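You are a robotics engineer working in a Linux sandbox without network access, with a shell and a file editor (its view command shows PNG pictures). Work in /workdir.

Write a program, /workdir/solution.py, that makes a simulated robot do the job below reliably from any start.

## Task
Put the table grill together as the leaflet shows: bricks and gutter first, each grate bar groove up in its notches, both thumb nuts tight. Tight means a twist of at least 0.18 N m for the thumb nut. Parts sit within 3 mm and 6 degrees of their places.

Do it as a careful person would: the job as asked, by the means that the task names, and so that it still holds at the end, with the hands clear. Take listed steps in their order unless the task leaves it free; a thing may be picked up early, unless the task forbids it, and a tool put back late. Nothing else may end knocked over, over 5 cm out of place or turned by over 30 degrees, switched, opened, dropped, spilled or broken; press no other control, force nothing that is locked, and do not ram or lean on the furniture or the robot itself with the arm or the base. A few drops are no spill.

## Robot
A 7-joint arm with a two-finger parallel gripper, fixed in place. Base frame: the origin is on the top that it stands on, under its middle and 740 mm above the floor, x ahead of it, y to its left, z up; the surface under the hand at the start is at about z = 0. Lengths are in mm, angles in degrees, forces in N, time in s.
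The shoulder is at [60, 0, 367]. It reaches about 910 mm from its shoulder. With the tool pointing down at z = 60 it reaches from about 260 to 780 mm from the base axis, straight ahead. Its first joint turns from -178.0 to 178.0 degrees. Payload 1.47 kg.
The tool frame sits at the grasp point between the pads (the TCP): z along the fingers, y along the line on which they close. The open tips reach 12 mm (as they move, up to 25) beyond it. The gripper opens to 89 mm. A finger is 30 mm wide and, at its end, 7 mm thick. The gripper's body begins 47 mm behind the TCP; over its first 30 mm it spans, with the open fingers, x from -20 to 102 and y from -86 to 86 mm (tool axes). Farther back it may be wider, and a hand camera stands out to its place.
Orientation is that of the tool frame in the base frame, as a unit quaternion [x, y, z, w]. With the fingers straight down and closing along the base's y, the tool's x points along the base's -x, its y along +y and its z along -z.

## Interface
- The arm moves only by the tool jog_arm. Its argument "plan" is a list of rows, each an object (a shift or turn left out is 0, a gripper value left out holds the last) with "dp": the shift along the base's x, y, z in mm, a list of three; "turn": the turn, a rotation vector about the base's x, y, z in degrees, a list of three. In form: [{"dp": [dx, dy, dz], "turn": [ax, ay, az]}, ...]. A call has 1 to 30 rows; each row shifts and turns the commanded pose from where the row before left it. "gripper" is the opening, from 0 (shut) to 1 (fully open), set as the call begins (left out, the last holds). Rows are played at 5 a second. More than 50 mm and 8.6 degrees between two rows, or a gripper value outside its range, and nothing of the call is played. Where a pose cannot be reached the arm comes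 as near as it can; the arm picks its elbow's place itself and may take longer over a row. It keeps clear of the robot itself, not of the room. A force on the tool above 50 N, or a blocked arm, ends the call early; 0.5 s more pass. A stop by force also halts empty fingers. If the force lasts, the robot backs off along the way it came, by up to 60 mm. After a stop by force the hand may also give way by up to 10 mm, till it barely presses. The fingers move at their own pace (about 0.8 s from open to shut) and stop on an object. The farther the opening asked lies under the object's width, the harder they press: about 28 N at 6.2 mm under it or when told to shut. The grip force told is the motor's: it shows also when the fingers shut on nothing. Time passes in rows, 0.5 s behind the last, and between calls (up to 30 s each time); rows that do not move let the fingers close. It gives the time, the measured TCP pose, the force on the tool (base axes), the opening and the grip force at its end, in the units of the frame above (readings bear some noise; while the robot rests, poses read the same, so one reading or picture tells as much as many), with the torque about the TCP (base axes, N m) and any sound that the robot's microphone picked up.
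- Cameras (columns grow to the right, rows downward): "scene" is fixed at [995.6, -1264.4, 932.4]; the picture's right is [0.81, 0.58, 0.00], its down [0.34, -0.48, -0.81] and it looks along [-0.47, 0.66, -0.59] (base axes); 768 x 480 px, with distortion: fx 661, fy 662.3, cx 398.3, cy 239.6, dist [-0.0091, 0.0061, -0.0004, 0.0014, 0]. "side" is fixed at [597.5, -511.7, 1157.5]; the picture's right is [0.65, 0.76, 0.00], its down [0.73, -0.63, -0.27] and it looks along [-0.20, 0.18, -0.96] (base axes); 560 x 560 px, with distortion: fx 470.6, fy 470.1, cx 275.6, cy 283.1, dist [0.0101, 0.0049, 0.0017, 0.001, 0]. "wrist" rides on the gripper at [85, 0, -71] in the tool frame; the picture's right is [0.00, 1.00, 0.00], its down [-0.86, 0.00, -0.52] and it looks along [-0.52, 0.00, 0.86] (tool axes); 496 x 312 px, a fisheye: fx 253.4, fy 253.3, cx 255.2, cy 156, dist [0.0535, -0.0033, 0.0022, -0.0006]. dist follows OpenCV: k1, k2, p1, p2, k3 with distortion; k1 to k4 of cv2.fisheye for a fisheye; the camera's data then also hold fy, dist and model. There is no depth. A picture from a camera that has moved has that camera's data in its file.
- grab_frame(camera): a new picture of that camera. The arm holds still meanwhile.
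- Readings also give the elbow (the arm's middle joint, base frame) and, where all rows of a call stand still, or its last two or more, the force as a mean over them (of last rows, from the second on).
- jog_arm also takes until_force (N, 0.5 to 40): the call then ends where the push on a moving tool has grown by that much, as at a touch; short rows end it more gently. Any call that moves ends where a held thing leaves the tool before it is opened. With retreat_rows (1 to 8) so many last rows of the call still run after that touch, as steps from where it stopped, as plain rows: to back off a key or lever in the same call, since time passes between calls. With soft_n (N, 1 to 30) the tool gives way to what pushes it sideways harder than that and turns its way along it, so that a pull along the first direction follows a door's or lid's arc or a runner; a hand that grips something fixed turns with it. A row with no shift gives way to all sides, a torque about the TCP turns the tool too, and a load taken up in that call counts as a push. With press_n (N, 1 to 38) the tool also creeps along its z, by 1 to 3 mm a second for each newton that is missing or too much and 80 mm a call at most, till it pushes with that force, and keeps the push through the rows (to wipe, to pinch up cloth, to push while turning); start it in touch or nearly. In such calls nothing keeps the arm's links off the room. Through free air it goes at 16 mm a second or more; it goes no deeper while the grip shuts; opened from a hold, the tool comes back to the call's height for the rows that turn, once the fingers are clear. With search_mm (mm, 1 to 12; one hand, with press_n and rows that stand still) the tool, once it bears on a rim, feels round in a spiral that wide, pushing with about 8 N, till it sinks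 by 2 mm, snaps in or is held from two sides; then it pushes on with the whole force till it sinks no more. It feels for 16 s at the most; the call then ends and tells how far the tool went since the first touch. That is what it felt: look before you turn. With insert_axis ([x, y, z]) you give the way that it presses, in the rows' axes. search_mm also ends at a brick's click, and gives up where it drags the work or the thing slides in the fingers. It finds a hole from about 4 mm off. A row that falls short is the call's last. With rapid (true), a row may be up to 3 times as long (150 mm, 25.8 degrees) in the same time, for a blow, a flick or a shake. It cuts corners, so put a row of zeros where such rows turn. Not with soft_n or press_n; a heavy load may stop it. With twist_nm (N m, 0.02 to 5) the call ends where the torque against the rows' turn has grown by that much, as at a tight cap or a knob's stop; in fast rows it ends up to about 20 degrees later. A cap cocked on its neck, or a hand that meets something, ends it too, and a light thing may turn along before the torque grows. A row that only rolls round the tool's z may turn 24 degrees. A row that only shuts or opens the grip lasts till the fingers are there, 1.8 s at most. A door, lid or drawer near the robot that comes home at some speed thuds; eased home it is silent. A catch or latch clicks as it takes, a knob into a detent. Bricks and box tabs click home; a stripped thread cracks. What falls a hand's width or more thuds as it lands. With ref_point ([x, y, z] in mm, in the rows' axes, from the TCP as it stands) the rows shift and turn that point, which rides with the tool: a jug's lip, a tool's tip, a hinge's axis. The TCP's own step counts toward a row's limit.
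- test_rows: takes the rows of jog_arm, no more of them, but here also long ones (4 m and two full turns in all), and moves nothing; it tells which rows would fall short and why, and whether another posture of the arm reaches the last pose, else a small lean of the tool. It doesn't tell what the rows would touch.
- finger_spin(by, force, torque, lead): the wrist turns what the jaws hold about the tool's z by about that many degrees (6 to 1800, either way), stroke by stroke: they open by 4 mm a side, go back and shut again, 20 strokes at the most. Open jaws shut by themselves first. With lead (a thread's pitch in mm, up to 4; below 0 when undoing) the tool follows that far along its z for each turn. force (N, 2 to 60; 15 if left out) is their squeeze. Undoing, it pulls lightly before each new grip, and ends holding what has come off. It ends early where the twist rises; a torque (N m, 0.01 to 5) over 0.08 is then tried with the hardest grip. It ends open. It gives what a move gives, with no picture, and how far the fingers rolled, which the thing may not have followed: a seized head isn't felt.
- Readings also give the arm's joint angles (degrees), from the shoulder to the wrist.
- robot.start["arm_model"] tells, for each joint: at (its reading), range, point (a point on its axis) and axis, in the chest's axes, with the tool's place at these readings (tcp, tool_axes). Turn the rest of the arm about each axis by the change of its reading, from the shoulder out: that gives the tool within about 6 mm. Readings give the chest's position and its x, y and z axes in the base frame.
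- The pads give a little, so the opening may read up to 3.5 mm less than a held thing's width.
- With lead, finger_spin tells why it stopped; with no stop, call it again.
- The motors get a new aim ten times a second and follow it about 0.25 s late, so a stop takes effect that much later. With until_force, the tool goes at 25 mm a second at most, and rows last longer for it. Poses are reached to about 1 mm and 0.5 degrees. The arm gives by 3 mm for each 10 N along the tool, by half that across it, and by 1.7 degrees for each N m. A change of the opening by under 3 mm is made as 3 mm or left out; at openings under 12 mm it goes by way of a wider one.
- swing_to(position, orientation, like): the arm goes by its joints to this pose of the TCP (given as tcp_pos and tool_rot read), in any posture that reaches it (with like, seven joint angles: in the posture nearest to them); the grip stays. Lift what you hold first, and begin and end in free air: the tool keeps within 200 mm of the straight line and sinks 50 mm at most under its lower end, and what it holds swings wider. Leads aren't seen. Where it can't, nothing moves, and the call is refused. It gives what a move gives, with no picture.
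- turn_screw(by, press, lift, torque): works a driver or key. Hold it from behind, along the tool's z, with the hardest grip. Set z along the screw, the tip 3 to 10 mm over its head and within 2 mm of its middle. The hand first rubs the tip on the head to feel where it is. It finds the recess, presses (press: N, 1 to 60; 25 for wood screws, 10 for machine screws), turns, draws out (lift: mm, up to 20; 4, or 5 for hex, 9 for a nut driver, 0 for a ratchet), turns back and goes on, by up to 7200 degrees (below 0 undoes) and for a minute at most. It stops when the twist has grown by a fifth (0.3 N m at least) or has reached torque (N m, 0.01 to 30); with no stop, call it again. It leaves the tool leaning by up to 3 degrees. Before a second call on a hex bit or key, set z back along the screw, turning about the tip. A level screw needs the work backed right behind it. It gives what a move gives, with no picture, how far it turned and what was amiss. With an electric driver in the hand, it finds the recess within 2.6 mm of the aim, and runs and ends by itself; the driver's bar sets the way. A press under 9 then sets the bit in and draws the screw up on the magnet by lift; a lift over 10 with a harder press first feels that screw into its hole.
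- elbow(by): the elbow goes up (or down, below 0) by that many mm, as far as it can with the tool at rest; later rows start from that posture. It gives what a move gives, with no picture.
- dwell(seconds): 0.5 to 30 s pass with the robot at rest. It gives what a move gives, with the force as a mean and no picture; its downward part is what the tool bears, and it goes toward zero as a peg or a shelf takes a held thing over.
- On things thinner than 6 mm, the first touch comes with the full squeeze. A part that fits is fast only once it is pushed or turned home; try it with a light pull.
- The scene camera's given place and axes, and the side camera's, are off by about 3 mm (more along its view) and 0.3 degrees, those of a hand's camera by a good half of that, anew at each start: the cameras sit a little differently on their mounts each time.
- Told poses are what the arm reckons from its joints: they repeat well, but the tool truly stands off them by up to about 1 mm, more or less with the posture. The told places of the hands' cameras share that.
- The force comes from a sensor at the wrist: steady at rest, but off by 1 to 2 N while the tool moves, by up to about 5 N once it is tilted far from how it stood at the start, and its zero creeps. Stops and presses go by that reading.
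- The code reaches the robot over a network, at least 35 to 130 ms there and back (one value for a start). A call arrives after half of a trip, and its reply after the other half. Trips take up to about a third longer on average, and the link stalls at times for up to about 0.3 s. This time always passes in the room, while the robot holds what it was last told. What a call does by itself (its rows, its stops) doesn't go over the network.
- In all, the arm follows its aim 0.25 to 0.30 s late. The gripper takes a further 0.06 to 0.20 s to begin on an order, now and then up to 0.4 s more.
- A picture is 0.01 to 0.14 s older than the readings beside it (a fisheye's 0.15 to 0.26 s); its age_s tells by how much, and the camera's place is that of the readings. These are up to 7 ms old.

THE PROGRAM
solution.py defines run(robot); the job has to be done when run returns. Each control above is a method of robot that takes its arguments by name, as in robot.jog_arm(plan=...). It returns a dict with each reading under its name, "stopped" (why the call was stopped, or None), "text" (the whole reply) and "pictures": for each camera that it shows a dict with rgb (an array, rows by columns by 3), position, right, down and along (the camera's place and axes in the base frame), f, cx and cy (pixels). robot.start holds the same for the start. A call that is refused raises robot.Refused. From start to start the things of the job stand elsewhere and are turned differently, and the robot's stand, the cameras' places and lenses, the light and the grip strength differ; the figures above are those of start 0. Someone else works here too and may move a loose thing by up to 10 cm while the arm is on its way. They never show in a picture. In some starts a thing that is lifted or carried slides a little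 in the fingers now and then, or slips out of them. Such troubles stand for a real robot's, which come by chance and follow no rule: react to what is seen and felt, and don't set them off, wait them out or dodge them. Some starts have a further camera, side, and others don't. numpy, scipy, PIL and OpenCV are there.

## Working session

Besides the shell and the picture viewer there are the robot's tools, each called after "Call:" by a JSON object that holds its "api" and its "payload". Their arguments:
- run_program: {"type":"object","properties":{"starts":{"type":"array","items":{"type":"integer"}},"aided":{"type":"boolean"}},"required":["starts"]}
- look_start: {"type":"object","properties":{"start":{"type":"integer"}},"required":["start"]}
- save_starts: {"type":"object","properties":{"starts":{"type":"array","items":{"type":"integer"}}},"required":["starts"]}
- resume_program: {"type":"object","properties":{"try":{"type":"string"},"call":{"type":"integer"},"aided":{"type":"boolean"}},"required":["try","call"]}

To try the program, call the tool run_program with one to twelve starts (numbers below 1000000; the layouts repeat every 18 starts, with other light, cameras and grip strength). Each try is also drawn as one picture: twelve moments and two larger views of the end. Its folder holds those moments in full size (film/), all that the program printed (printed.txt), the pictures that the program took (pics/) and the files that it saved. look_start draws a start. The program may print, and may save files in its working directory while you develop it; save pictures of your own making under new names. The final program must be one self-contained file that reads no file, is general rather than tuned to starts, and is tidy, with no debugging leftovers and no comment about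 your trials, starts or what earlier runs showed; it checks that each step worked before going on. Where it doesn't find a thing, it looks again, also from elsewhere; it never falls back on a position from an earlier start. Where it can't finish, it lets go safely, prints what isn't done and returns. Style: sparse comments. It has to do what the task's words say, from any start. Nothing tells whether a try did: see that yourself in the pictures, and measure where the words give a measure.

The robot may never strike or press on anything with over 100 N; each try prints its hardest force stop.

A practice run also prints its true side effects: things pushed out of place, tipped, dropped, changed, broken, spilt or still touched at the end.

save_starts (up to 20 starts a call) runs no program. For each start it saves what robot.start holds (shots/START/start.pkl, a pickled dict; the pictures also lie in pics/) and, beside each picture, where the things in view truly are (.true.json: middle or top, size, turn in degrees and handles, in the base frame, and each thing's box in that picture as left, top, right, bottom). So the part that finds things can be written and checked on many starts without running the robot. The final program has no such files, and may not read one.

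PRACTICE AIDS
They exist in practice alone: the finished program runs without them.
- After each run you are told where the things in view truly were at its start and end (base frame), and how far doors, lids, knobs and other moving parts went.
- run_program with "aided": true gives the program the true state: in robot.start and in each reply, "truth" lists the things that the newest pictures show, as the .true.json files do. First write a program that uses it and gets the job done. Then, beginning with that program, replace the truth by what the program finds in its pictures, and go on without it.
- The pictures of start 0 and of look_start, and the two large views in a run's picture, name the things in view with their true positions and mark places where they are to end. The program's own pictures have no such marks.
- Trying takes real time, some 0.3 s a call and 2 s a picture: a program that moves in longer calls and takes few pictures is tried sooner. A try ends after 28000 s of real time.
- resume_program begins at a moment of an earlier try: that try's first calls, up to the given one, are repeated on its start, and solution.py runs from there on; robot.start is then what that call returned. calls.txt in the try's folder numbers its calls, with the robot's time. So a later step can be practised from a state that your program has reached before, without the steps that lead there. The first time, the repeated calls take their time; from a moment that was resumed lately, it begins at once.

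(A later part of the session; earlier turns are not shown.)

```bash
cd /workdir; for f in runs/053_*/log.txt; do echo == $f; grep -n "press_n\|SHOVE\|above 50\|force on the tool went\|blocked" $f | cut -c1-260 | head -50; done; grep -h "stopped in" runs/053_*/log.txt | sed 's/.*stopped in row [0-9]*//' | sort | uniq -c
```

```text
== runs/053_start90/log.txt
314:    #162 t=332.6 jog_arm 6 {'press_n': 15, 'insert_axis': [0, 0, -1]} p=[197.1, -379.9, 80.6] w=0.0/17.7 F=[-9.7, 1.8, 17.5] M=[-0.3, 0.17, -0.12] 
315:    #163 t=334.4 jog_arm 6 {'press_n': 15, 'insert_axis': [0, 0, -1]} p=[212.4, -380.7, 82.5] w=0.0/17.7 F=[0.2, 0.7, 14.7] M=[-0.29, -0.07, -0.02] 
316:    #164 t=336.1 jog_arm 6 {'press_n': 15, 'insert_axis': [0, 0, -1]} p=[219.8, -380.1, 82.7] w=0.0/15.9 F=[0.2, 1.6, 14.9] M=[-0.25, 0.02, 0.02] 
317:    #165 t=337.9 jog_arm 6 {'press_n': 15, 'insert_axis': [0, 0, -1]} p=[227.0, -380.1, 82.5] w=0.0/16.2 F=[-2.3, 2.0, 15.8] M=[-0.27, 0.08, 0.03] 
318:    #166 t=339.7 jog_arm 6 {'press_n': 15, 'insert_axis': [0, 0, -1]} p=[234.1, -380.1, 82.3] w=0.0/16.1 F=[-3.3, 1.2, 15.5] M=[-0.3, 0.09, 0.02] 
319:    #167 t=341.4 jog_arm 6 {'press_n': 15, 'insert_axis': [0, 0, -1]} p=[243.1, -379.4, 82.8] w=0.0/16.3 F=[-4.2, 2.7, 16.4] M=[-0.28, 0.16, -0.01] 
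320:    #168 t=343.2 jog_arm 6 {'press_n': 15, 'insert_axis': [0, 0, -1]} p=[249.9, -378.5, 81.0] w=0.0/16.4 F=[-6.6, 3.9, 17.7] M=[-0.24, 0.17, -0.06] 
321:    #169 t=345.0 jog_arm 6 {'press_n': 15, 'insert_axis': [0, 0, -1]} p=[256.8, -378.2, 80.9] w=0.0/16.2 F=[-7.9, 2.7, 14.3] M=[-0.24, 0.17, -0.15] 
322:    #170 t=347.0 jog_arm 6 {'press_n': 15, 'insert_axis': [0, 0, -1]} p=[266.3, -377.4, 80.7] w=0.0/18.1 F=[0.4, 1.6, 1.4] M=[-0.11, -0.06, 0.01] stopped in row 6: the force on the tool passed its limit at 50 N (the  stops so far=1, the hardest at 50 N
325:SHOVE firebrick [ 192.81 -376.1    80.1 ] [75.  0.]
466:    #264 t=533.6 jog_arm 6 {'press_n': 15, 'insert_axis': [0, 0, -1]} p=[216.8, -220.9, 81.6] w=0.0/17.4 F=[-9.5, 2.0, 19.2] M=[-0.37, 0.07, -0.08]  stops so far=1, the hardest at 50 N
467:    #265 t=535.4 jog_arm 6 {'press_n': 15, 'insert_axis': [0, 0, -1]} p=[226.9, -221.1, 82.7] w=0.0/16.0 F=[-6.0, 1.4, 16.0] M=[-0.33, 0.12, -0.08]  stops so far=1, the hardest at 50 N
468:    #266 t=537.1 jog_arm 6 {'press_n': 15, 'insert_axis': [0, 0, -1]} p=[236.0, -221.0, 82.4] w=0.0/16.3 F=[-4.7, 0.9, 14.5] M=[-0.33, 0.06, -0.02]  stops so far=1, the hardest at 50 N
469:    #267 t=538.9 jog_arm 6 {'press_n': 15, 'insert_axis': [0, 0, -1]} p=[246.4, -220.7, 82.6] w=0.0/16.1 F=[0.1, 3.3, 13.5] M=[-0.23, -0.07, 0.0]  stops so far=1, the hardest at 50 N
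470:    #268 t=540.9 jog_arm 6 {'press_n': 15, 'insert_axis': [0, 0, -1]} p=[251.4, -219.4, 82.8] w=0.0/18.4 F=[-0.2, 0.0, -0.5] M=[0.0, -0.02, -0.01] stopped in row 6: the force on the tool passed its limit at 50 N (the  stops so far=2, the hardest at 50 N
473:SHOVE firebrick [ 210.91 -219.34   80.17] [75.  0.]
== runs/053_start92/log.txt
271:    #130 t=251.0 jog_arm 5 {'press_n': 15, 'insert_axis': [0, 0, -1]} p=[263.6, -393.3, 81.6] w=0.0/17.4 F=[4.9, 5.8, 14.6] M=[0.05, -0.08, 0.03] 
272:    #131 t=252.6 jog_arm 5 {'press_n': 15, 'insert_axis': [0, 0, -1]} p=[255.7, -393.9, 81.6] w=0.0/17.8 F=[4.7, 3.8, 13.5] M=[0.19, -0.11, 0.05] 
273:    #132 t=254.1 jog_arm 5 {'press_n': 15, 'insert_axis': [0, 0, -1]} p=[247.8, -394.4, 81.8] w=0.0/18.1 F=[2.8, 5.0, 16.0] M=[0.29, -0.24, 0.03] 
274:    #133 t=255.7 jog_arm 5 {'press_n': 15, 'insert_axis': [0, 0, -1]} p=[239.8, -394.2, 79.7] w=0.0/17.4 F=[3.5, 3.3, 13.5] M=[0.25, -0.2, -0.01] 
277:SHOVE firebrick [ 265.39 -392.71   80.63] [-30.   0.]
419:    #227 t=447.6 jog_arm 5 {'press_n': 15, 'insert_axis': [0, 0, -1]} p=[290.2, -234.2, 79.5] w=0.0/17.4 F=[6.6, 2.0, 12.7] M=[0.23, -0.11, -0.06] 
420:    #228 t=449.2 jog_arm 5 {'press_n': 15, 'insert_axis': [0, 0, -1]} p=[282.8, -234.3, 80.6] w=0.0/17.2 F=[5.7, 3.6, 17.9] M=[0.32, -0.07, -0.14] 
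421:    #229 t=450.7 jog_arm 5 {'press_n': 15, 'insert_axis': [0, 0, -1]} p=[274.6, -233.2, 81.2] w=0.0/17.0 F=[6.2, 5.2, 15.1] M=[0.1, -0.12, -0.05] 
422:    #230 t=452.3 jog_arm 5 {'press_n': 15, 'insert_axis': [0, 0, -1]} p=[264.9, -232.6, 81.3] w=0.0/17.2 F=[1.5, 6.3, 16.2] M=[-0.12, -0.11, 0.05] 
423:    #231 t=453.9 jog_arm 5 {'press_n': 15, 'insert_axis': [0, 0, -1]} p=[256.3, -233.6, 79.7] w=0.0/16.5 F=[-1.1, 2.4, 13.9] M=[-0.18, -0.03, -0.01] 
424:    #232 t=455.4 jog_arm 5 {'press_n': 15, 'insert_axis': [0, 0, -1]} p=[251.1, -233.9, 78.7] w=0.0/16.9 F=[4.1, 3.2, 12.9] M=[-0.12, -0.14, 0.07] 
427:SHOVE firebrick [ 291.64 -232.34   79.54] [-45.   0.]
== runs/053_start94/log.txt
264:    #130 t=269.9 jog_arm 6 {'press_n': 15, 'insert_axis': [0, 0, -1]} p=[257.9, -376.2, 80.1] w=0.0/22.7 F=[-0.7, 0.7, 14.2] M=[0.17, 0.04, 0.07] 
265:    #131 t=271.7 jog_arm 6 {'press_n': 15, 'insert_axis': [0, 0, -1]} p=[263.5, -376.4, 81.2] w=0.0/22.1 F=[-4.9, 0.8, 13.6] M=[0.11, 0.21, 0.04] 
266:    #132 t=273.5 jog_arm 6 {'press_n': 15, 'insert_axis': [0, 0, -1]} p=[275.8, -375.5, 81.3] w=0.0/23.0 F=[-0.1, 2.1, 14.7] M=[-0.02, 0.13, 0.04] 
267:    #133 t=275.3 jog_arm 6 {'press_n': 15, 'insert_axis': [0, 0, -1]} p=[283.0, -375.3, 80.2] w=0.0/22.4 F=[-3.0, 3.7, 15.8] M=[-0.06, 0.16, 0.03] 
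268:    #134 t=277.1 jog_arm 6 {'press_n': 15, 'insert_axis': [0, 0, -1]} p=[289.5, -376.0, 79.2] w=0.0/22.9 F=[-5.2, 2.2, 15.6] M=[-0.07, 0.17, 0.01] 
269:    #135 t=278.8 jog_arm 6 {'press_n': 15, 'insert_axis': [0, 0, -1]} p=[297.4, -375.3, 78.5] w=0.0/22.5 F=[-6.5, 2.7, 16.2] M=[-0.04, 0.23, -0.03] 
270:    #136 t=280.6 jog_arm 6 {'press_n': 15, 'insert_axis': [0, 0, -1]} p=[305.1, -373.9, 75.3] w=0.0/21.7 F=[-6.9, 3.9, 16.9] M=[0.04, 0.24, 0.01] 
271:    #137 t=282.4 jog_arm 6 {'press_n': 15, 'insert_axis': [0, 0, -1]} p=[313.2, -375.2, 75.0] w=0.0/22.0 F=[-7.1, 1.7, 13.6] M=[0.04, 0.24, 0.03] 
272:    #138 t=284.2 jog_arm 6 {'press_n': 15, 'insert_axis': [0, 0, -1]} p=[320.9, -375.4, 75.3] w=0.0/21.8 F=[-8.3, 1.4, 15.7] M=[0.04, 0.27, 0.03] 
275:SHOVE firebrick [ 248.84 -372.9    80.06] [75.  0.]
436:    #253 t=490.4 jog_arm 5 {'press_n': 15, 'insert_axis': [0, 0, -1]} p=[242.1, -222.7, 79.8] w=0.0/22.5 F=[-6.4, 4.3, 16.3] M=[-0.18, 0.18, 0.01] 
437:    #254 t=492.1 jog_arm 5 {'press_n': 15, 'insert_axis': [0, 0, -1]} p=[250.3, -223.4, 81.3] w=0.0/22.5 F=[0.6, 0.4, 0.9] M=[-0.05, 0.08, 0.0] stopped in row 5: the force on the tool passed its limit at 86 N (the  stops so far=1, the hardest at 86 N
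440:SHOVE firebrick [ 236.34 -223.37   79.78] [30.  0.]
465:    #272 t=535.6 jog_arm 5 {'press_n': 15, 'insert_axis': [0, 0, -1]} p=[247.8, -221.7, 81.3] w=0.0/21.8 F=[-6.4, 4.3, 16.3] M=[-0.07, 0.19, -0.06]  stops so far=1, the hardest at 86 N
466:    #273 t=537.2 jog_arm 5 {'press_n': 15, 'insert_axis': [0, 0, -1]} p=[255.7, -222.2, 81.1] w=0.0/22.0 F=[-5.6, 5.7, 17.3] M=[-0.05, 0.22, -0.05]  stops so far=1, the hardest at 86 N
469:SHOVE firebrick [ 242.41 -222.26   79.38] [15.  0.]
494:    #291 t=582.4 jog_arm 5 {'press_n': 15, 'insert_axis': [0, 0, -1]} p=[254.3, -221.1, 81.0] w=0.0/21.8 F=[-5.3, 3.9, 14.7] M=[0.01, 0.28, -0.03]  stops so far=1, the hardest at 86 N
495:    #292 t=583.9 jog_arm 5 {'press_n': 15, 'insert_axis': [0, 0, -1]} p=[260.9, -221.6, 81.7] w=0.0/22.6 F=[1.0, 0.2, 1.4] M=[-0.07, 0.11, -0.01] stopped in row 5: the force on the tool passed its limit at 50 N (the  stops so far=2, the hardest at 86 N
498:SHOVE firebrick [ 248.53 -221.71   80.28] [15.  0.]
522:    #310 t=632.6 jog_arm 5 {'press_n': 15, 'insert_axis': [0, 0, -1]} p=[257.9, -220.9, 81.2] w=0.0/22.4 F=[-1.7, 5.5, 16.1] M=[0.0, 0.16, 0.08]  stops so far=2, the hardest at 86 N
523:    #311 t=634.5 jog_arm 5 {'press_n': 15, 'insert_axis': [0, 0, -1]} p=[264.5, -221.3, 81.9] w=0.0/22.6 F=[0.5, 0.5, 1.6] M=[-0.03, 0.11, 0.01] stopped in row 5: the force on the tool passed its limit at 50 N (the  stops so far=3, the hardest at 86 N
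526:SHOVE firebrick [ 249.6  -221.3    80.68] [60.  0.]
== runs/053_start95/log.txt
331:    #167 t=316.4 jog_arm 5 {'press_n': 15, 'insert_axis': [0, 0, -1]} p=[240.6, -395.2, 81.0] w=0.0/22.2 F=[-1.4, 2.2, 15.0] M=[-0.04, -0.03, -0.01] 
332:    #168 t=317.9 jog_arm 5 {'press_n': 15, 'insert_axis': [0, 0, -1]} p=[244.7, -395.4, 82.1] w=0.0/22.0 F=[-6.9, 4.4, 17.7] M=[-0.16, 0.14, -0.05] 
333:    #169 t=319.5 jog_arm 5 {'press_n': 15, 'insert_axis': [0, 0, -1]} p=[257.6, -395.2, 82.5] w=0.0/22.2 F=[0.3, 1.3, 14.1] M=[-0.17, -0.03, 0.0] 
334:    #170 t=321.3 jog_arm 6 {'press_n': 15, 'insert_axis': [0, 0, -1]} p=[260.5, -395.9, 82.5] w=0.0/22.0 F=[-5.5, 0.7, 14.0] M=[-0.13, 0.14, -0.07] 
337:SHOVE firebrick [ 232.16 -392.4    79.16] [30.  0.]
515:    #293 t=588.6 jog_arm 5 {'press_n': 15, 'insert_axis': [0, 0, -1]} p=[412.4, -336.7, 46.0] w=0.0/22.0 F=[-7.0, 1.2, 17.5] M=[0.11, 0.19, 0.13] 
516:    #294 t=590.1 jog_arm 5 {'press_n': 15, 'insert_axis': [0, 0, -1]} p=[420.4, -334.8, 46.0] w=0.0/22.0 F=[-7.3, 3.5, 17.9] M=[0.12, 0.19, 0.12] 
517:    #295 t=591.8 jog_arm 5 {'press_n': 15, 'insert_axis': [0, 0, -1]} p=[427.2, -335.5, 46.1] w=0.0/22.4 F=[-8.3, 2.7, 17.9] M=[0.14, 0.18, 0.04] 
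518:    #296 t=593.3 jog_arm 5 {'press_n': 15, 'insert_axis': [0, 0, -1]} p=[439.1, -335.5, 46.2] w=0.0/21.5 F=[-0.5, 0.5, 12.1] M=[0.12, 0.13, 0.03] 
519:    #297 t=594.9 jog_arm 5 {'press_n': 15, 'insert_axis': [0, 0, -1]} p=[446.9, -335.2, 46.1] w=0.0/22.2 F=[0.1, 0.9, 11.3] M=[0.13, 0.11, 0.02] 
520:    #298 t=596.5 jog_arm 5 {'press_n': 15, 'insert_axis': [0, 0, -1]} p=[453.8, -335.3, 46.4] w=0.0/21.9 F=[-1.6, -0.6, 12.4] M=[0.2, 0.1, 0.07] 
523:SHOVE firebrick [ 406.7  -332.94   46.36] [45.  0.]
682:    #404 t=808.2 jog_arm 6 {'press_n': 15, 'insert_axis': [0, 0, -1]} p=[255.4, -232.1, 81.1] w=0.0/22.3 F=[-7.4, 0.6, 19.2] M=[0.17, 0.12, 0.04] 
683:    #405 t=810.0 jog_arm 6 {'press_n': 15, 'insert_axis': [0, 0, -1]} p=[262.5, -231.9, 81.2] w=0.0/22.2 F=[-7.4, -0.2, 15.6] M=[0.12, 0.22, 0.01] 
684:    #406 t=811.8 jog_arm 6 {'press_n': 15, 'insert_axis': [0, 0, -1]} p=[274.3, -232.6, 81.5] w=0.0/21.4 F=[-2.5, -0.2, 14.8] M=[0.29, 0.07, 0.0] 
685:    #407 t=813.6 jog_arm 6 {'press_n': 15, 'insert_axis': [0, 0, -1]} p=[283.7, -232.6, 79.9] w=0.0/22.2 F=[0.7, 0.3, 12.0] M=[0.2, 0.07, 0.02] 
686:    #408 t=815.4 jog_arm 6 {'press_n': 15, 'insert_axis': [0, 0, -1]} p=[289.3, -232.7, 79.0] w=0.0/22.4 F=[-4.7, -0.3, 13.3] M=[0.17, 0.14, 0.06] 
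687:    #409 t=817.1 jog_arm 6 {'press_n': 15, 'insert_axis': [0, 0, -1]} p=[299.1, -231.0, 75.2] w=0.0/22.0 F=[-0.2, 0.5, 7.3] M=[0.08, -0.04, 0.04] 
688:    #410 t=818.9 jog_arm 6 {'press_n': 15, 'insert_axis': [0, 0, -1]} p=[304.5, -231.2, 75.2] w=0.0/21.8 F=[-7.5, 0.0, 13.1] M=[0.05, 0.13, 0.05] 
689:    #411 t=820.7 jog_arm 6 {'press_n': 15, 'insert_axis': [0, 0, -1]} p=[313.0, -230.9, 75.2] w=0.0/21.9 F=[-7.1, -0.8, 13.4] M=[0.13, 0.18, 0.02] 
690:    #412 t=822.3 jog_arm 6 {'press_n': 15, 'insert_axis': [0, 0, -1]} p=[318.7, -230.9, 75.2] w=0.0/21.9 F=[0.8, 0.2, 0.8] M=[0.03, -0.02, 0.02] stopped in row 5: the force on the tool passed its limit at 50 N (the  stops so far=1, the hardest at 50 N
693:SHOVE firebrick [ 247.74 -230.21   78.95] [75.  0.]
     20 : the force on the tool changed by as much as was ask
      2 : the force on the tool changed by as much as was ask stops so far=1, the hardest at 50 N
      2 : the force on the tool changed by as much as was ask stops so far=1, the hardest at 86 N
      2 : the force on the tool changed by as much as was ask stops so far=2, the hardest at 50 N
      1 : the force on the tool changed by as much as was ask stops so far=2, the hardest at 86 N
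      2 : the force on the tool changed by as much as was ask stops so far=3, the hardest at 86 N
     13 : the force on the tool changed by as much as was aske
      2 : the force on the tool changed by as much as was aske stops so far=1, the hardest at 50 N
      1 : the force on the tool changed by as much as was aske stops so far=2, the hardest at 50 N
      1 : the force on the tool changed by as much as was aske stops so far=3, the hardest at 86 N
      2 : the force on the tool passed its limit at 50 N (the  stops so far=1, the hardest at 50 N
      1 : the force on the tool passed its limit at 50 N (the  stops so far=2, the hardest at 50 N
      1 : the force on the tool passed its limit at 50 N (the  stops so far=2, the hardest at 86 N
      1 : the force on the tool passed its limit at 50 N (the  stops so far=3, the hardest at 86 N
      1 : the force on the tool passed its limit at 86 N (the  stops so far=1, the hardest at 86 N
      1 : the held thing left the tool; the commanded pose is 
      1 : the held thing left the tool; the commanded pose is  heard=thud
```

```bash
cd /workdir; cat src/e_job.py
```

```text
CARRY_HEIGHT = 155
HEADROOM = 305  # how far to the left of the firebox the raised wrist is clear of the fireplace
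ATTEMPTS = 15
FIRST_LOOKS = ((290, -330, 0), (420, -120, 0), (250, -520, -90))
# Camera places (x and y from the firebox, yaw, pitch), what tends to lie there, and how much doubt that allows.
LOOKOUTS = (
    ((260, -90, 0, 20), (BRICK, NUT), 0),
    ((260, 190, 0, 20), (NUT, HANDLE, BRICK), 0),
    ((175, 290, 0, 10), (RAIL, GUTTER, SHIELD, HANDLE), 0),
    ((80, 390, 90, 10), (RAIL, GUTTER, SHIELD, HANDLE), 0),
    ((80, -320, -90, 20), (BAR,), 0.27),
)
FURTHER_LOOKOUTS = ((260, 290, 0, 20), (130, 350, 90, 10), (150, 230, 0, 10), (170, 0, 0, 10), (260, -120, 0, 20),
                    (170, -300, -90, 20), (0, -340, -90, 20))
# Places in the firebox's frame where a fallen part can be laid down: before it, and for a rail across its rim.
BENCH = [frame(x, y, 0, yaw) for x in range(-200, 206, 25) for y in (-170, -205, -240) for yaw in range(0, 360, 30)]
RIM = [frame(side * 44, 31, 100, yaw - side * 31) for side in (-1, 1) for yaw in (0, 180)]
# Where to try a part that catches: a spiral, drawn out along the fingers' pads, with small turns.
NUDGES = [frame(*0.36 * k ** 0.55 * np.array([1.3 * np.cos(2.4 * k), 0.75 * np.sin(2.4 * k)]),
                yaw=min(0.04 * k, 0.45) * np.sin(1.7 * k)) for k in range(2, 52)]
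SAG = 4.5  # how far a part may slide down in the fingers
PITCH = 1  # of the studs' thread
TWIST = 0.26  # N m, with a margin over the 0.18 that count as tight


class Workplace:
    """What is known of the things on the table, and the looks that tell it."""

    def __init__(self, robot):
        self.arm = Arm(robot)
        self.correction = np.eye(4)
        self.box = None
        self.area = None
        self.parts, self.racks, self.misses = [], [], []

    def things(self, *but, box=None):
        """The known (shape, pose) on the table."""
        box = self.box if box is None else box
        parts = [(part.kind.shape, part.pose if part.seat is None else box @ part.seat)
                 for part in self.parts if part not in but]
        return [(FIREBOX, box), *parts, (ROBOT_FOOT, np.eye(4))]

    def loose(self, kind):
        return [part for part in self.parts if part.kind is kind and part.seat is None]

    def vacant(self, kind):
        return [seat for seat in kind.seats if not any(part.seat is seat for part in self.parts)]

    def missing(self, kind):
        return len(kind.seats) - sum(part.kind is kind for part in self.parts)

    def miss(self, part, means):
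        """Notes that the part has not been moved by this pose of the tool or this shift."""
        self.misses.append((part.kind.middle(part.pose), means))
        return False

    def missed(self, kind, pose):
        """How often the hand has failed to move a part from this pose."""
        return sum(norm(middle - kind.middle(pose)) < 4 for middle, _ in self.misses)

    def clearance(self, shape, pose, part, limit=5):
        """How near a shape comes to things other than the part, up to the limit."""
        near = [thing for thing in self.things(part) + self.racks if norm(thing[1][:2, 3] - pose[:2, 3]) < 350]
        return min([gap(shape, pose, *thing, limit) for thing in near], default=limit)

    def insets(self, pose, corners):
        """How far these corners lie within each side of the area of the job's things."""
        points = apply(pose, corners)[:, :2]
        return np.r_[points.min(0) - self.area[:, 0], self.area[:, 1] - points.max(0)]

    def strays(self, part, pose):
        """Whether the part would leave that area by moving to this pose, or get farther out."""
        now, then = (self.insets(each, part.kind.shape.corners) for each in (part.pose, pose))
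        return (then < np.minimum(now - 1, -15)).any()

    def overhang(self, tool, opening):
        """The cost of reaching out beyond the job's things, where furniture may stand."""
        points = apply(tool, hand(opening).skin[::8])[:, :2]
        return max(0, (self.area[:, 0] - 50 - points).max(), (points - self.area[:, 1] - (150, 40)).max()) / 5

    def aloft(self, tool, rise=0.0):
        """The tool's pose, raised: clear of the robot's foot, and with the wrist leaning in from the table's end."""
        x, y, z = tool[:3, 3]
        _, aside, up = apply(tool, WRIST) - (x, y, z)
        allowed = np.arcsin(np.clip((self.box[1, 3] + HEADROOM - y) / np.hypot(aside, up), -0.5, 1))
        lean = frame(roll=max(0, np.degrees(np.arctan2(aside, up) - allowed)))
        return rigid((max(x, 305) if abs(y) < 190 else x, y, z + rise), (lean @ tool)[:3, :3])

    def look(self, pose=None):
        if pose is not None:
            self.arm.swing(pose)
        self.arm.wait()
        return View(self.arm.picture(), self.arm.pose, self.arm.width, self.correction)

    def viewpoint(self, camera, target):
        """A pose of the tool that has the camera in this place and the target in the picture, if there is one."""
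        for turn in sorted(range(-150, 181, 30), key=abs):
            yaw = heading(self.arm.aim) + turn
            ahead, _, up = apply(frame(yaw=-yaw), target - camera)
            pitch = 20 + np.degrees(np.arctan2(ahead, -up))
            tool = downward(*camera, yaw, pitch) @ inv(frame(*CAMERA_PLACE))
            if (-5 < pitch < 45 and norm(tool[:2, 3]) > 290 and np.allclose(self.aloft(tool), tool)
                    and self.overhang(tool, 12) < 2 and self.arm.posture(tool) is not None):
                return tool
        return None

    def look_around(self, kind, pose):
        """Views from up to three sides of a part that may lie about here."""
        middle, views = kind.middle(pose), []
        height = max(300, apply(pose, kind.shape.corners)[:, 2].max() + 150)
        self.arm.grip(12)
        for across in (-115, 115, 0, -190, 190, -55, 55, -250, 250):
            cameras = (apply(frame(*middle[:2], height, heading(pose)), (along, across, 0)) for along in (0, -90, 90))
            tools = (self.viewpoint(camera, middle) for camera in cameras)
            if len(views) < 3 and (tool := next((tool for tool in tools if tool is not None), None)) is not None:
                with contextlib.suppress(Barred):
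                    views.append(self.look(tool))
        return views

    def find_firebox(self):
        for swing, (x, y, yaw) in itertools.product((30, 180), FIRST_LOOKS):
            view = self.look(downward(x, y, 250, yaw))
            for _, pose in search(view, FIREBOX, (100, 76, 35), dark, 0.25, frame(x, y, 0, 90), 120, swing)[:1]:
                turned = [downward(*(pose[:2, 3] + 35 * np.array(corner)), 250, yaw)
                          for corner, yaw in (((1, -1), 90), ((1, 1), -90), ((1, 0), 180))]
                views = [view] + [self.look(tool) for tool in turned]
                correction, self.box = calibrate(views, FIREBOX, pose)
                if all(refine([each], FIREBOX, self.box, (1, 1, 0, 0, 0, 0.5))[1] > 0.5 for each in views):
                    self.correction = correction
                    self.arm.keep_out = FIREPLACE + self.box[:3, 3:]
                    return
        raise Trouble("the firebox was not found")

    def fit_firebox(self, view, guess, spread):
        return refine([view], FIREBOX_TOP, guess, (spread, spread, 0, 0, 0, spread / 2), self.things(box=guess)[1:])

    def refind_firebox(self, part):
        """Looks at the whole firebox, with the part in hand, in case that it has been moved."""
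        for ahead in (0, 70, -50):
            view = self.look(downward(*self.box[:2, 3], 270, heading(self.arm.aim)) @ frame(ahead))
            part.pose = view.tool @ part.held
            guesses = [guess for reach, swing in ((20, 8), (110, 25))
                       for _, guess in search(view, FIREBOX_TOP, (100, 76), dark, 0, self.box, reach, swing)[:1]]
            fits = [self.fit_firebox(view, guess, 4) for guess in (self.box, *guesses)]
            pose, share = max(fits, key=lambda fit: fit[1])
            if share > 0.5:
                self.box = pose if norm(difference(self.box, pose)) > 2 else self.box
                return
        raise Trouble("the firebox is not where it was")

    def detect(self, view, kind, guess, reach, swing, things, allowance=0.0):
        """The level poses about the guess, clear of the things, where the view shows a part of the kind; best first."""
        swing, least = 0 if kind is NUT else swing, kind.merit - allowance
        solids, candidates, found = things + self.racks * (kind.rest == 0), [], []
        for score, pose in search(view, kind.shape, kind.levels, kind.colour, least - 1, guess, reach, swing):
            if any(gap(kind.shape, pose, *thing) < -3 for thing in solids):
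                continue
            pose, share = fit(view, kind, pose, things)
            if score + share > least and share > 0.5 - allowance and self.missed(kind, pose) < 3:
                candidates.append((score + share, pose))
        for _, pose in sorted(candidates, key=lambda candidate: -candidate[0]):
            if all(gap(kind.shape, pose, *thing) > -1 for thing in things + [(kind.shape, other) for other in found]):
                found.append(pose)
        return found

    def survey(self, *kinds):
        """Looks for the missing parts of these kinds: where they tend to lie, there again from aside, elsewhere."""
        aside = [(np.add(place, (-40, -30, 0, 0)), likely, max(doubt, 0.15)) for place, likely, doubt in LOOKOUTS]
        further = [(place, LEAFLET_ORDER, 0) for place in FURTHER_LOOKOUTS]
        for (x, y, yaw, pitch), likely, allowance in (*LOOKOUTS, *aside, *further):
            wanted = [kind for kind in likely if kind in kinds and self.missing(kind)]
            camera = downward(*(self.box[:2, 3] + (x, y)), 305, yaw, pitch)
            tool = camera @ inv(frame(*CAMERA_PLACE))
            if not wanted or self.arm.posture(tool) is None:
                continue
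            view = self.look(tool)
            for kind in wanted:
                guess = frame(*apply(camera, (-150, 0, 250))[:2], kind.rest, 90 * (kind is BAR))
                swing = 90 if kind in (BRICK, HANDLE) or likely is LEAFLET_ORDER else 30
                found = self.detect(view, kind, guess, 230, swing, self.things(), allowance)
                self.parts += [Part(kind, pose) for pose in found[:self.missing(kind)]]

    def review(self, views, fallen):
        """Finds those other parts on the table again that the views don't show where they were."""
        for part in self.parts:
            if part is not fallen and part.seat is None and part.kind.rest == 0:
                things = self.things(part, fallen)
                clarity = contrast(views, part.kind.shape, part.pose, things, 0.6)
                if clarity is not None and clarity < 0.45:
                    found = (self.detect(view, part.kind, part.pose, 120, 90, things) for view in views)
                    part.pose = next(itertools.chain.from_iterable(found), part.pose)

    def sight(self, part):
        """Looks for a fallen part about its pose. False if it isn't seen."""
        views = self.look_around(part.kind, part.pose)
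        if len(views) < 2:
            return False
        self.review(views, part)
        sighting = NutSighting if part.kind is NUT else Sighting
        pose = sighting(views, part.kind, part.pose, self.things(part) + self.racks).result()
        if pose is not None:
            part.pose = part.kind.grounded(pose)
        return pose is not None

    def locate(self, part):
        """Finds a fallen part, searching ever farther around. False if it isn't found."""
        kind, last = part.kind, part.pose
        around = [shift(length, bearing) @ last for length in (130, 260) for bearing in range(0, 360, 60)]
        for guess in [last] + [pose for pose in around if self.insets(pose, CORNERS).min() > -28]:
            part.pose = guess
            if self.sight(part) and (norm(kind.middle(part.pose)[:2] - kind.middle(guess)[:2]) < 25
                                     and abs(part.pose[:3, 0] @ guess[:3, 0]) > 0.9 or self.sight(part)):
                return True
        return False

    def prepare(self):
        self.find_firebox()
        self.survey(*LEAFLET_ORDER)
        for rack, kinds in ((RAIL_RACK, (RAIL, SHIELD)), (BAR_RACK, (BAR,))):
            if poses := [part.pose for part in self.parts if part.kind in kinds]:
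                self.racks.append((rack, frame(*np.mean(poses, 0)[:2, 3], 0, heading(poses[0]))))
        points = np.vstack([apply(pose, shape.skin) for shape, pose in self.things()[:-1]])
        self.area = np.c_[points.min(0), points.max(0)][:2]


@dataclass
class Plan:
    """How to move a part: by which grip, from which of its equal poses, and to which pose in the firebox's frame."""

    grip: Grip
    take: np.ndarray
    goal: np.ndarray


class Planner(Workplace):
    """Chooses grips and poses that keep the hand clear of things."""

    def above(self, tool, kind, pose):
        """The tool's pose for carrying a part over this pose."""
        heights = apply(pose, kind.shape.corners)[:, 2]
        return self.aloft(tool, max(CARRY_HEIGHT - heights.min(), heights.max() + 75 - tool[2, 3]))

    def inward(self, part, tool, high):
        """The carrying pose for a part lifted off the table, drawn in from its front edge if the way is free."""
        kind, change = part.kind, frame(min(self.area[0, 1] - 65 - part.pose[0, 3], 0))
        way = [frame(*step) for step in np.linspace((0, 0, 24), difference(tool, change @ high)[:3], 6)[1:]]
        free = all(min(self.clearance(kind.shape, step @ part.pose, part, 9),
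                       self.clearance(hand(FULL_OPENING), step @ tool, part, 9)) > 8 for step in way)
        return change @ high if free and kind.rest == 0 and self.arm.posture(change @ high) is not None else high

    def vantage(self, tool, kind, pose):
        """The tool's pose, moved on until the camera stands beyond the near end of the part."""
        beyond = apply(inv(tool) @ pose, kind.shape.corners)[:, 0].max() + 5 - CAMERA_PLACE[0]
        further = tool @ frame(max(beyond, 0))
        return tool if self.arm.posture(further) is None else further

    def posture_above(self, tool, kind, pose):
        """The arm's posture above this pose of the tool; None unless both are in reach with the wrist clear."""
        joints = self.arm.posture(tool)
        if joints is None or any(distance(apply(inv(at), self.arm.spine(joints)), shape.bounds).min() < 65
                                 for shape, at in self.things()):
            return None
        return self.arm.posture(self.above(tool, kind, pose))

    def room(self, tool, opening, part, margin=-np.inf):
        """The cost of having the hand here, by how near it comes to things; infinite if nearer than the margin."""
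        if tilt(tool) < 113 or hand(opening).bottom(tool) < 0.3:
            return np.inf
        least = self.clearance(hand(opening), tool, part)
< truncated lines 272-462 >
...          return False
        return share > 0.4 and norm(difference(part.pose, pose)) < 3 or self.missed(kind, part.pose) > 0

    def line_up(self, part, grip):
        """Centres the fingers on a fallen part by a look from close by."""
        part.pose, _ = refine([self.look()], part.kind.shape, part.pose, (0, 2.5, 0, 0, 0, 1), self.things(part),
                              inv(grip.held))
        return self.arm.move(part.pose @ grip.pose @ frame(z=-30), step=3, until_force=5)

    def pick(self, part, grip):
        """Takes the part and lifts it to carrying height. False if the fingers didn't get it."""
        arm, tool, fallen = self.arm, part.pose @ grip.pose, grip.lie is not None
        high, near = self.above(tool, part.kind, part.pose), tool @ frame(z=-30) if fallen else raised(tool, 30)
        taken = (arm.move(near, step=5, until_force=8)
                 and (self.line_up(part, grip) if fallen else self.is_still_there(part))
                 and (arm.move(tool := part.pose @ grip.pose, step=3, until_force=5)
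                      or fallen and norm(difference(arm.pose, tool)[:3]) < 3))
        if taken:
            arm.grip(0)
            taken = abs(arm.width - grip.width) < (min(7, grip.width / 2) if fallen else 2)
        if taken:
            arm.holding = arm.width
            part.held = frame(*apply(inv(arm.pose), tool[:3, 3]) * (1, 0, 1)) @ grip.held
            if fallen:
                taken = all(arm.move(pose, step=5, until_force=9) for pose in (raised(tool, 40), high))
            else:
                taken = arm.move(raised(tool, 24), step=8)
            if not taken:
                arm.move(tool, step=3, until_force=9)
        if not taken:
            self.miss(part, tool)
            arm.grip(grip.opening)
            if arm.aim[2, 3] < near[2, 3]:
                arm.move(near, step=5)
        arm.move(self.inward(part, tool, high) if taken and not fallen else high)
        return taken

    def touch_down(self, level):
        """Lowers the tool toward this level until it bears. Returns how far above it that is."""
        self.arm.move_to_height(level - 2, step=0.8, until_force=1.5)
        return self.arm.pose[2, 3] - level

    def lower(self, goal, entry, slack):
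        """Feels the held part down to the goal, trying around where it catches. False if it stays caught."""
        arm, level = self.arm, goal[2, 3]
        arm.move(raised(goal, entry + 20))
        arm.move(raised(goal, entry + SAG + 3), step=2.5, until_force=2)
        centre, nudges, lowest = arm.aim, iter(NUDGES), np.inf
        while (height := self.touch_down(level)) > slack:
            arm.move_to_height(level + height + 3)
            if height < lowest - 2.5:
                centre, nudges, lowest = arm.aim, iter(NUDGES), height
                continue
            nudge = next(nudges, None)
            pivot = frame(*centre[:3, 3], heading(centre))
            aside = centre if nudge is None else pivot @ nudge @ inv(pivot) @ centre
            arm.move(raised(aside, arm.aim[2, 3] - centre[2, 3]), step=1, until_force=3)
            if nudge is None:
                return self.touch_down(level) < slack + SAG
        return True

    def rise(self, part):
        """Lifts the hand straight out and up to carrying height."""
        arm, tool = self.arm, self.arm.aim
        high = self.above(tool, part.kind, tool @ part.held)
        if high[2, 3] > tool[2, 3] + 10:
            arm.move_to_height(min(high[2, 3], tool[2, 3] + part.kind.entry + 20), step=10)
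            arm.move(high)

    def let_go(self, part, opening):
        self.arm.grip(opening)
        self.rise(part)

    def put_down(self, part, grip, pose):
        """Leaves the held part in this pose on the table or in its rack. False if it would topple there."""
        arm, tool = self.arm, pose @ inv(part.held)
        arm.swing(self.above(tool, part.kind, pose))
        self.lower(tool, 15, 10)
        arm.move_to_height(tool[2, 3] - 4, step=0.8, until_force=3)
        if abs(pose[2, 0]) > 0.9 > abs(part.pose[2, 0]) and arm.width < arm.holding - 1:  # it sits askew in the fingers
            return False
        part.pose = pose
        self.let_go(part, grip.release if grip.lie is None else grip.opening)
        return True

    @contextlib.contextmanager
    def putting_back(self, part, grip):
        """Returns the part to where it was if it is still held at the end."""
        home = part.pose
        try:
            yield
        finally:
            if self.arm.holding:
                self.rise(part)
                self.put_down(part, grip, home)

    def hover(self, part, plan):
        part.pose = plan.take
        self.arm.grip(plan.grip.opening)
        self.arm.swing(self.above(plan.take @ plan.grip.pose, part.kind, plan.take))

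    def transfer(self, part, plan):
        """Moves a fallen part to its goal on the table. False if it stays where it was."""
        self.hover(part, plan)
        with self.putting_back(part, plan.grip):
            return self.pick(part, plan.grip) and self.put_down(part, plan.grip, self.box @ plan.goal)

    def find_in_hand(self, view, part):
        """Corrects where the part sits in the fingers, if it is of a kind that shows this."""
        part.pose = view.tool @ part.held
        if part.kind.play:
            part.pose, _ = refine([view], part.kind.shape, part.pose, part.kind.play, axes=inv(part.held))
            part.held = inv(view.tool) @ part.pose

    def insert(self, part, goal):
        """Sets the held part into its seat. False if it doesn't go in."""
        kind = part.kind
        view = self.look(self.above(self.box @ goal @ inv(part.held), kind, self.box @ goal))
        self.find_in_hand(view, part)
        box, share = self.fit_firebox(view, self.box, 0.5)
        if share < 0.55 or norm(difference(self.box, box)) > 1.5:
            self.refind_firebox(part)
            box = self.box
            self.arm.swing(self.above(box @ goal @ inv(part.held), kind, box @ goal))
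        tool = box @ goal @ inv(part.held)
        entered = self.lower(tool, kind.entry, kind.slack)
        if kind is NUT and self.arm.pose[2, 3] < tool[2, 3] + 2.5:
            raise UpsideDown("a thumb nut sank past its thread")
        return entered

    def tighten(self, opening):
        """Spins the held nut down its thread until the twist tells that it is tight."""
        arm, start, turned, misses = self.arm, self.arm.pose[:3, 3], 0, 0
        arm.holding = None
        while turned < 4000:
            reply = arm.robot.finger_spin(by=450, torque=TWIST, lead=PITCH)
            arm.read(reply)
            arm.aim, turned = arm.pose, turned + max(reply["fingers rolled"], 150)
            if "rose to the torque" in arm.stopped and turned > 1400:
                return
            misses = misses + 1 if arm.width < opening / 2 else 0
            if misses:
                arm.grip(opening)
            if misses > 1:
                arm.move_to_height(arm.aim[2, 3] + 50)
                raise Lost("a thumb nut has come off its stud")
            place = start - (0, 0, min(PITCH * turned / 360, 6))  # the hand drifts while it spins
            arm.move(rigid(place, arm.aim[:3, :3]), step=1, until_force=5)
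        raise Trouble("a thumb nut did not get tight")

    def withdraw(self):
        """Sets down whatever is still held and raises the hand clear."""
        arm = self.arm
        with contextlib.suppress(Trouble, arm.robot.Refused):
            if arm.holding:
                arm.move_to_height(0, step=3, until_force=3)
                arm.grip(arm.width + 10)
        with contextlib.suppress(arm.robot.Refused):
            arm.move_to_height(max(arm.aim[2, 3], 250), step=15)

    def is_seated(self, part, goal):
        """Looks from where the hand has risen to, and if need be from nearer the firebox's middle."""
        kind, target = part.kind, self.box @ goal
        tool = self.vantage(self.arm.aim, kind, target)
        for share_of_way in (0, 0.3):
            view = self.look(frame(*share_of_way * (self.box[:2, 3] - apply(tool, CAMERA_PLACE)[:2])) @ tool)
            part.pose, share = refine([view], kind.shape, target, (1, 2, 0.5, 0.2, 0.2, 1), self.things(part),
                                      credit=20)
            if share > 0.4 and norm(difference(target, part.pose)[:3]) < 4:
                return True
        return False


class Job(Handler):
    """The leaflet's steps, and what to do when a part has fallen."""

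    def carry(self, part, plan):
        """Takes the part to its seat and lets go of it there. False if it stays where it was."""
        with self.putting_back(part, plan.grip):
            if not self.pick(part, plan.grip) or not self.insert(part, plan.goal):
                return False
            if part.kind is NUT:
                self.tighten(plan.grip.opening)
            self.let_go(part, plan.grip.release)
        return True

    def fill(self, seat, part, plan):
        """Takes the part to the seat and checks it there. False if it has to be looked for."""
        if not self.carry(part, plan):
            return self.missed(part.kind, part.pose) < 2
        part.insertions += 1
        if part.kind is NUT or self.is_seated(part, plan.goal):
            part.seat = seat
        return part.seat is seat

    def is_settled(self, part):
        """Whether a fallen part stands upright where it can be taken the usual way, or has kept to its seat."""
        kind, middle = part.kind, part.kind.middle(part.pose)
        if abs(part.pose[2, 0]) > 0.06 or tilt(part.pose) > (22 if kind is BAR else 9):
            return False
        level = frame(*middle[:2], -kind.shape.bottom(np.eye(4)), heading(part.pose))
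        seat = min(self.vacant(kind), key=lambda each: norm(kind.middle(self.box @ each) - middle))
        if norm(kind.middle(self.box @ seat) - middle) < 8:
            level[2, 3] = seat[2, 3]
            if part.insertions > 1:
                part.seat = seat
                return True
        elif kind.rescues or any(gap(kind.shape, level, *rack) < -1 for rack in self.racks):
            level[2, 3] = kind.rest
        if (abs(kind.middle(level)[2] - middle[2]) > (7 if kind is BAR else 4) or self.missed(kind, level) > 1
                or not self.can_take(part, level, kind.grips)):
            return False
        part.pose = level
        return True

    def fetch(self, part, seat):
        """Takes a fallen part one step nearer to standing upright in a free place. False if no grip will do."""
        kind, flat, on_end = part.kind, np.eye(4), frame(pitch=90)
        (upright, rolled), (laying, tipping) = map(kind.by_side, (kind.fetching_grips, kind.tipping_grips))
        if kind.rescues:
            if plan := self.plan_seating(part, seat, kind.rescues, 25):
                self.hover(part, plan)
                self.fill(seat, part, plan)
                return True
            plan = self.plan_transfer(part, rolled, flat, kind.rescues)
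        elif not (plan := self.plan_transfer(part, upright + laying, flat, kind.grips)):
            if not (plan := self.plan_transfer(part, tipping, on_end, laying)):
                plan = self.plan_transfer(part, rolled, flat, tipping + laying)
            elif self.transfer(part, plan):
                plan = self.plan_transfer(part, laying, flat, kind.grips)
            else:
                return True
        if plan:
            self.transfer(part, plan)
        return plan is not None

    def set_right(self, part, seat):
        """Fetches a fallen part, or moves it along if it is trapped, gives no hold or has been missed twice."""
        misses = self.missed(part.kind, part.pose)
        if misses % 3 == 2 or misses < 2 and self.headroom(part, part.pose) < -4 or not self.fetch(part, seat):
            if misses < 3 and (tug := self.plan_tug(part)):
                self.draw_out(part, *tug)
            elif shove := self.plan_shove(part):
                self.shove(part, *shove)
            elif misses < 5:
                self.miss(part, part.pose)
            else:
                raise Trouble(f"a {part.kind.name} has fallen where it cannot be taken up")

    def venture(self, step, part, seat):
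        """What the step returns; False if the part slips or the empty hand finds no way."""
        try:
            return step(part, seat)
        except Lost:
            part.pose = self.arm.pose @ part.held
        except UpsideDown:
            part.pose = part.kind.rolled(part.pose, 180)
        except Barred:
            if self.arm.holding:
                raise
        return False

    def retrieve(self, part, seat):
        """Finds a part that has fallen, and sees to it until it is seated or can be taken the usual way."""
        for _ in range(ATTEMPTS):
            if not self.locate(part):
                return self.parts.remove(part)
            if self.is_settled(part):
                return
            self.venture(self.set_right, part, seat)
            if part.seat is not None:
                return
        raise Trouble(f"a fallen {part.kind.name} could not be set right")

    def attempt(self, part, seat):
        """Goes for a loose part. False if it doesn't lie as it should."""
        kind = part.kind
        if kind.tugs and not self.is_free(part, part.pose, kind.grips):
            if self.missed(kind, part.pose) < 3 and (tug := self.plan_tug(part)):
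                self.draw_out(part, *tug)
                return True
            if self.headroom(part, part.pose) < 0:
                return self.miss(part, part.pose)
        plan = self.plan_seating(part, seat, kind.grips)
        if plan is None:
            return self.miss(part, part.pose)
        self.arm.grip(plan.grip.opening)
        view = self.look(self.vantage(self.above(plan.take @ plan.grip.pose, kind, plan.take), kind, plan.take))
        found = (self.detect(view, kind, plan.take, 20, 8, self.things(part), 0.3)
                 or self.detect(view, kind, plan.take, 120, 90, self.things(part)))
        if not found:
            return self.miss(part, part.pose)
        part.pose = found[0]
        return norm(difference(plan.take, part.pose)) > 8 or self.fill(seat, part, plan)

    def install(self, kind):
        """Puts one more part of the kind in its place."""
        seat, part = self.vacant(kind)[0], None
        for _ in range(ATTEMPTS):
            if not self.loose(kind):
                self.survey(kind)
            if not self.loose(kind):
                raise Trouble(f"no {kind.name} was found")
            if part not in self.parts:
                part = max(self.loose(kind), key=lambda each: norm(each.pose[:2, 3]))
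            if not self.venture(self.attempt, part, seat):
                self.retrieve(part, seat)
            if part.seat is not None:
                return
        raise Trouble(f"a {kind.name} could not be put in place")
```

```bash
cd /workdir; sed -n 268,465p src/e_job.py; cat src/f_run.py
```

```text
        """The cost of having the hand here, by how near it comes to things; infinite if nearer than the margin."""
        if tilt(tool) < 113 or hand(opening).bottom(tool) < 0.3:
            return np.inf
        least = self.clearance(hand(opening), tool, part)
        return np.inf if least < margin else 5 - least + 4 * max(0, 1.5 - least) + self.overhang(tool, opening)

    def blindness(self, tool):
        """The cost of placing with the camera turned away from the firebox's middle."""
        return norm(apply(inv(self.box) @ tool, CAMERA_PLACE)[:2] * (1, 0.5)) / 100

    def brink(self, tool, grip, kind):
        """The cost of standing a tall part where it could topple off the table, most likely along the pads."""
        reach = max(np.ptp(apply(tool @ grip.held, kind.shape.corners)[:, 2]) - 90, 0)
        return max(0, -self.insets(frame(*tool[:3, 3], heading(tool)), CORNERS * (reach, 0.6 * reach, 0)).min()) / 5

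    def takes(self, part, poses, grips):
        """The costs, grips and poses for taking the part, given the equal poses in which it lies; best first."""
        margin, options = max(1.2 - 0.7 * self.missed(part.kind, poses[0]), -1), []
        for grip, take in itertools.product(grips, poses):
            tool, usual = take @ grip.pose, grip in part.kind.grips
            cost = grip.cost + self.room(tool, grip.opening, part, -np.inf if usual else margin)
            if not usual and cost < np.inf:
                cost += 8 * sum(norm(difference(tool, miss)) < 10 for _, miss in self.misses)
                if np.inf in (self.room(tool, grip.width, part, margin),
                              self.room(tool @ frame(z=-20), grip.opening, part, margin)):
                    continue
            options.append((cost, grip, take))
        return sorted(options, key=lambda option: option[0])

    def can_take(self, part, pose, grips):
        return any(cost < 14 and self.posture_above(take @ grip.pose, part.kind, take) is not None
                   for cost, grip, take in self.takes(part, part.kind.twins(pose), grips))

    def plan(self, part, grips, poses, goals, limit=np.inf, suits=lambda pose: True):
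        """The cheapest way to bring the part to one of the goals for its grip, if any is cheaper than the limit."""
        @functools.cache
        def gives(grip):
            tools = [(self.box @ goal @ inv(grip.held), goal) for goal in goals(grip)]
            options = [(self.room(tool, grip.release, part) + self.blindness(tool) + self.brink(tool, grip, part.kind),
                        tool, goal) for tool, goal in tools]
            return sorted(options, key=lambda option: option[0])

        def travel(start, end):
            way = (self.arm.forward(joints)[0] for joints in np.linspace(start, end, 7)[1:-1])
            return abs(end[6] - start[6]) / 200 + max(self.overhang(tool, 40) for tool in way) / 2

        best = None
        for cost, grip, take in self.takes(part, poses, grips):
            if cost >= limit or (start := self.posture_above(take @ grip.pose, part.kind, take)) is None:
                continue
            cost += travel(self.arm.joints, start)
            for more, tool, goal in gives(grip):
                if cost + more >= limit or (end := self.posture_above(tool, part.kind, self.box @ goal)) is None:
                    continue
                more += travel(start, end)
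                if cost + more < limit and suits(self.box @ goal):
                    limit, best = cost + more, Plan(grip, take, goal)
        return best

    def plan_seating(self, part, seat, grips, limit=np.inf):
        return self.plan(part, grips, part.kind.twins(part.pose), lambda grip: part.kind.twins(seat), limit)

    def plan_transfer(self, part, grips, stance, later):
        """A way to rest the part on the bench, with a grip's lie in this stance, so that `later` grips can take it."""
        @functools.cache
        def places(lie):
            resting = stance @ inv(np.frombuffer(lie).reshape(4, 4))
            goals = (spot @ raised(resting, -shape.bottom(resting)) for spot in (RIM if kind is RAIL else BENCH))
            return [goal for goal in goals if (kind is RAIL or self.insets(self.box @ goal, shape.corners).min() > -10)
                    and is_new(self.box @ goal)
                    and all(self.clearance(shape, raised(self.box @ goal, z), part, 13) > 12 for z in (13, 35, 60))]

        def is_new(pose):
            return max(distance(apply(inv(part.pose) @ pose, shape.corners), shape.bounds)) > 10

        kind, shape = part.kind, part.kind.shape
        poses = kind.twins(part.pose) if kind is NUT else [part.pose]
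        poses += [kind.rolled(pose, 180) for pose in poses if kind.reversible]
        return self.plan(part, grips, poses, lambda grip: places(grip.lie.tobytes()), 30,
                         lambda pose: self.can_take(part, pose, later))

    def headroom(self, part, pose):
        """How near the part would come to things if lifted straight up from this pose."""
        lie, (length, width, height) = part.kind.topside(pose)
        top = pose @ lie @ frame(z=height)
        points = np.vstack([apply(inv(top) @ at, shape.skin) for shape, at in self.things(part)])
        points = points[points[:, 2] > 10]
        shadows = points - np.outer(points[:, 2] / max(top[2, 2], 0.2), top[2, :3])
        outside = (np.abs(shadows[:, :2]) - (length / 2, width / 2)).max(1)
        return min(outside.min(initial=5),
                   *(self.clearance(part.kind.shape, raised(pose, rise), part) for rise in range(15, 120, 15)))

    def is_free(self, part, pose, grips):
        """Whether the part could be taken by one of these grips and lifted straight up from this pose."""
        return self.headroom(part, pose) > 4 and any(
            self.clearance(hand(grip.opening), twin @ grip.pose, part) > 1.5
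            and self.posture_above(twin @ grip.pose, part.kind, twin) is not None
            for grip in grips for twin in (part.kind.twins(pose) if grip.lie is None else [pose]))

    def plan_tug(self, part):
        """The grip, the tool's pose and the shift by which a part that lies flat can be drawn free, if any."""
        kind, options = part.kind, []
        pose = kind.rolled(part.pose, 180) if kind is NUT and tilt(part.pose) > 90 else part.pose
        if kind.tugs and tilt(pose) < 1:
            poses, tugs, grips = kind.twins(pose), kind.tugs, kind.grips
        else:
            poses, tugs, grips = [pose], kind.grips_from_above(pose, 1), kind.grips_from_above(pose, 1, 2)
        for cost, grip, take in self.takes(part, poses, tugs):
            before = take @ grip.pose @ frame(z=-35)
            if cost < np.inf and len(options) < 30 and self.posture_above(before, kind, take) is not None:
                options.append((cost + self.room(before, grip.opening, part), grip, take @ grip.pose))
        for _, grip, tool in sorted(options, key=lambda option: option[0])[:4]:
            for length, bearing in itertools.product(range(20, 141, 20), range(0, 360, 30)):
                way = [shift(each, bearing) for each in range(10, length + 11, 10)]
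                if (not self.strays(part, way[-1] @ part.pose)
                        and all(self.is_free(part, step @ pose, grips) for step in way[-2:])
                        and all(self.clearance(kind.shape, step @ part.pose, part) > 2
                                and self.clearance(hand(grip.opening), step @ tool, part) > 0 for step in way)):
                    return grip, tool, way[-1]
        return None

    def plan_shove(self, part):
        """The pose of the shut hand on top of a fallen part and the shift that gives room to grip it, if any."""
        def presses():
            shares = (0, -0.2, 0.2, -0.4, 0.4, -0.46, 0.46)
            for pitch, share, yaw in itertools.product((0, 25), shares, range(0, 360, 90)):
                touch = part.pose @ lie @ frame(share * length, 0, height)
                tool = downward(*touch[:3, 3], heading(touch) + yaw, pitch) @ frame(13 * (pitch > 0), 0, -tips(0))
                if self.room(tool, 0, part, 1) < 20 and self.posture_above(tool, kind, part.pose) is not None:
                    yield tool

        kind, shape, options = part.kind, part.kind.shape, []
        lie, (length, _, height) = kind.topside(part.pose)
        grips = kind.grips_from_above(part.pose, 90, 2)
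        tightness = min(self.clearance(shape, raised(part.pose, 6), part), 0) - 1
        for bearing in range(0, 360, 30):
            way = [np.eye(4)]
            for reach in range(15, 76, 15):
                pose = shift(reach, bearing) @ part.pose
                if self.clearance(shape, raised(pose, 6), part) < tightness or self.strays(part, pose):
                    break
                way = way + [shift(reach, bearing)]
                cost = min((self.room(pose @ grip.pose, grip.opening, part) for grip in grips), default=0)
                cost += sum(8 for _, miss in self.misses if norm(miss - way[-1]) < 15)
                options.append((min(cost, 60) + reach / 15 - 2 * min(self.headroom(part, pose), 0), way))
        ways = [way for _, way in sorted(options, key=lambda option: option[0])[:10]]
        for way, tool in itertools.product(ways, presses()):
            if all(self.room(step @ tool, 0, part, 1) < 20 for step in way):
                return tool, way[-1]
        return None


class Handler(Planner):
    """Takes parts up and puts them down."""

    def draw_out(self, part, grip, tool, change):
        """Drags a part over the table."""
        arm, before = self.arm, tool @ frame(z=-35)
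        high = self.above(before, part.kind, part.pose)
        self.miss(part, tool)
        arm.grip(grip.opening)
        arm.swing(high)
        if arm.move(before, step=5, until_force=8) and arm.move(tool, step=3, until_force=5):
            arm.grip(0)
            arm.move(change @ raised(tool, 1), step=3, until_force=8)
            part.pose = frame(*(arm.pose - tool)[:2, 3]) @ part.pose
            arm.grip(grip.opening)
        arm.move(arm.aim @ frame(z=-35))
        arm.move(high)

    def shove(self, part, tool, change):
        """Slides a part along by pressing on its top with the shut fingers."""
        arm, count = self.arm, round(norm(change[:3, 3]) / 8)
        high, stroke = self.above(tool, part.kind, part.pose), frame(*change[:3, 3] / count)
        self.miss(part, change)
        arm.grip(0)
        arm.swing(high)
        arm.move(raised(tool, 30), step=5, until_force=8)
        lowest = tool[2, 3] - 12
        if self.touch_down(lowest) > 0:
            for _ in range(count):
                moved = arm.move(stroke @ arm.aim, step=1.5, press_n=15, insert_axis=[0, 0, -1])
                if not moved or arm.pose[2, 3] < lowest or norm(arm.force[:2]) > 16:
                    break
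                part.pose = stroke @ part.pose
        arm.move_to_height(arm.aim[2, 3] + 50, step=10)
        arm.aim = arm.pose
        arm.move(high)

    def is_still_there(self, part):
        """Looks at the part from close by. After a grasp has failed here, a doubtful look is passed."""
        kind, view, things = part.kind, self.look(), self.things(part)
        pose, share = refine([view], kind.shape, part.pose, (0.3, 0.3, 0, 0, 0, 0.2), things, credit=20)
        if kind is BAR and hollowness([view], kind, pose, things) < 0.4:
            return False
        return share > 0.4 and norm(difference(part.pose, pose)) < 3 or self.missed(kind, part.pose) > 0

    def line_up(self, part, grip):


def run(robot):
    job = Job(robot)
    try:
        job.prepare()
        for kind in LEAFLET_ORDER:
            while job.vacant(kind):
                job.install(kind)
    except (Trouble, robot.Refused) as trouble:
        print(f"Stopped: {trouble}.")
    job.withdraw()
    undone = [f"{len(job.vacant(kind))} x {kind.name}" for kind in LEAFLET_ORDER if job.vacant(kind)]
    print("Not in place: " + ", ".join(undone) if undone else "The grill is put together.")
```

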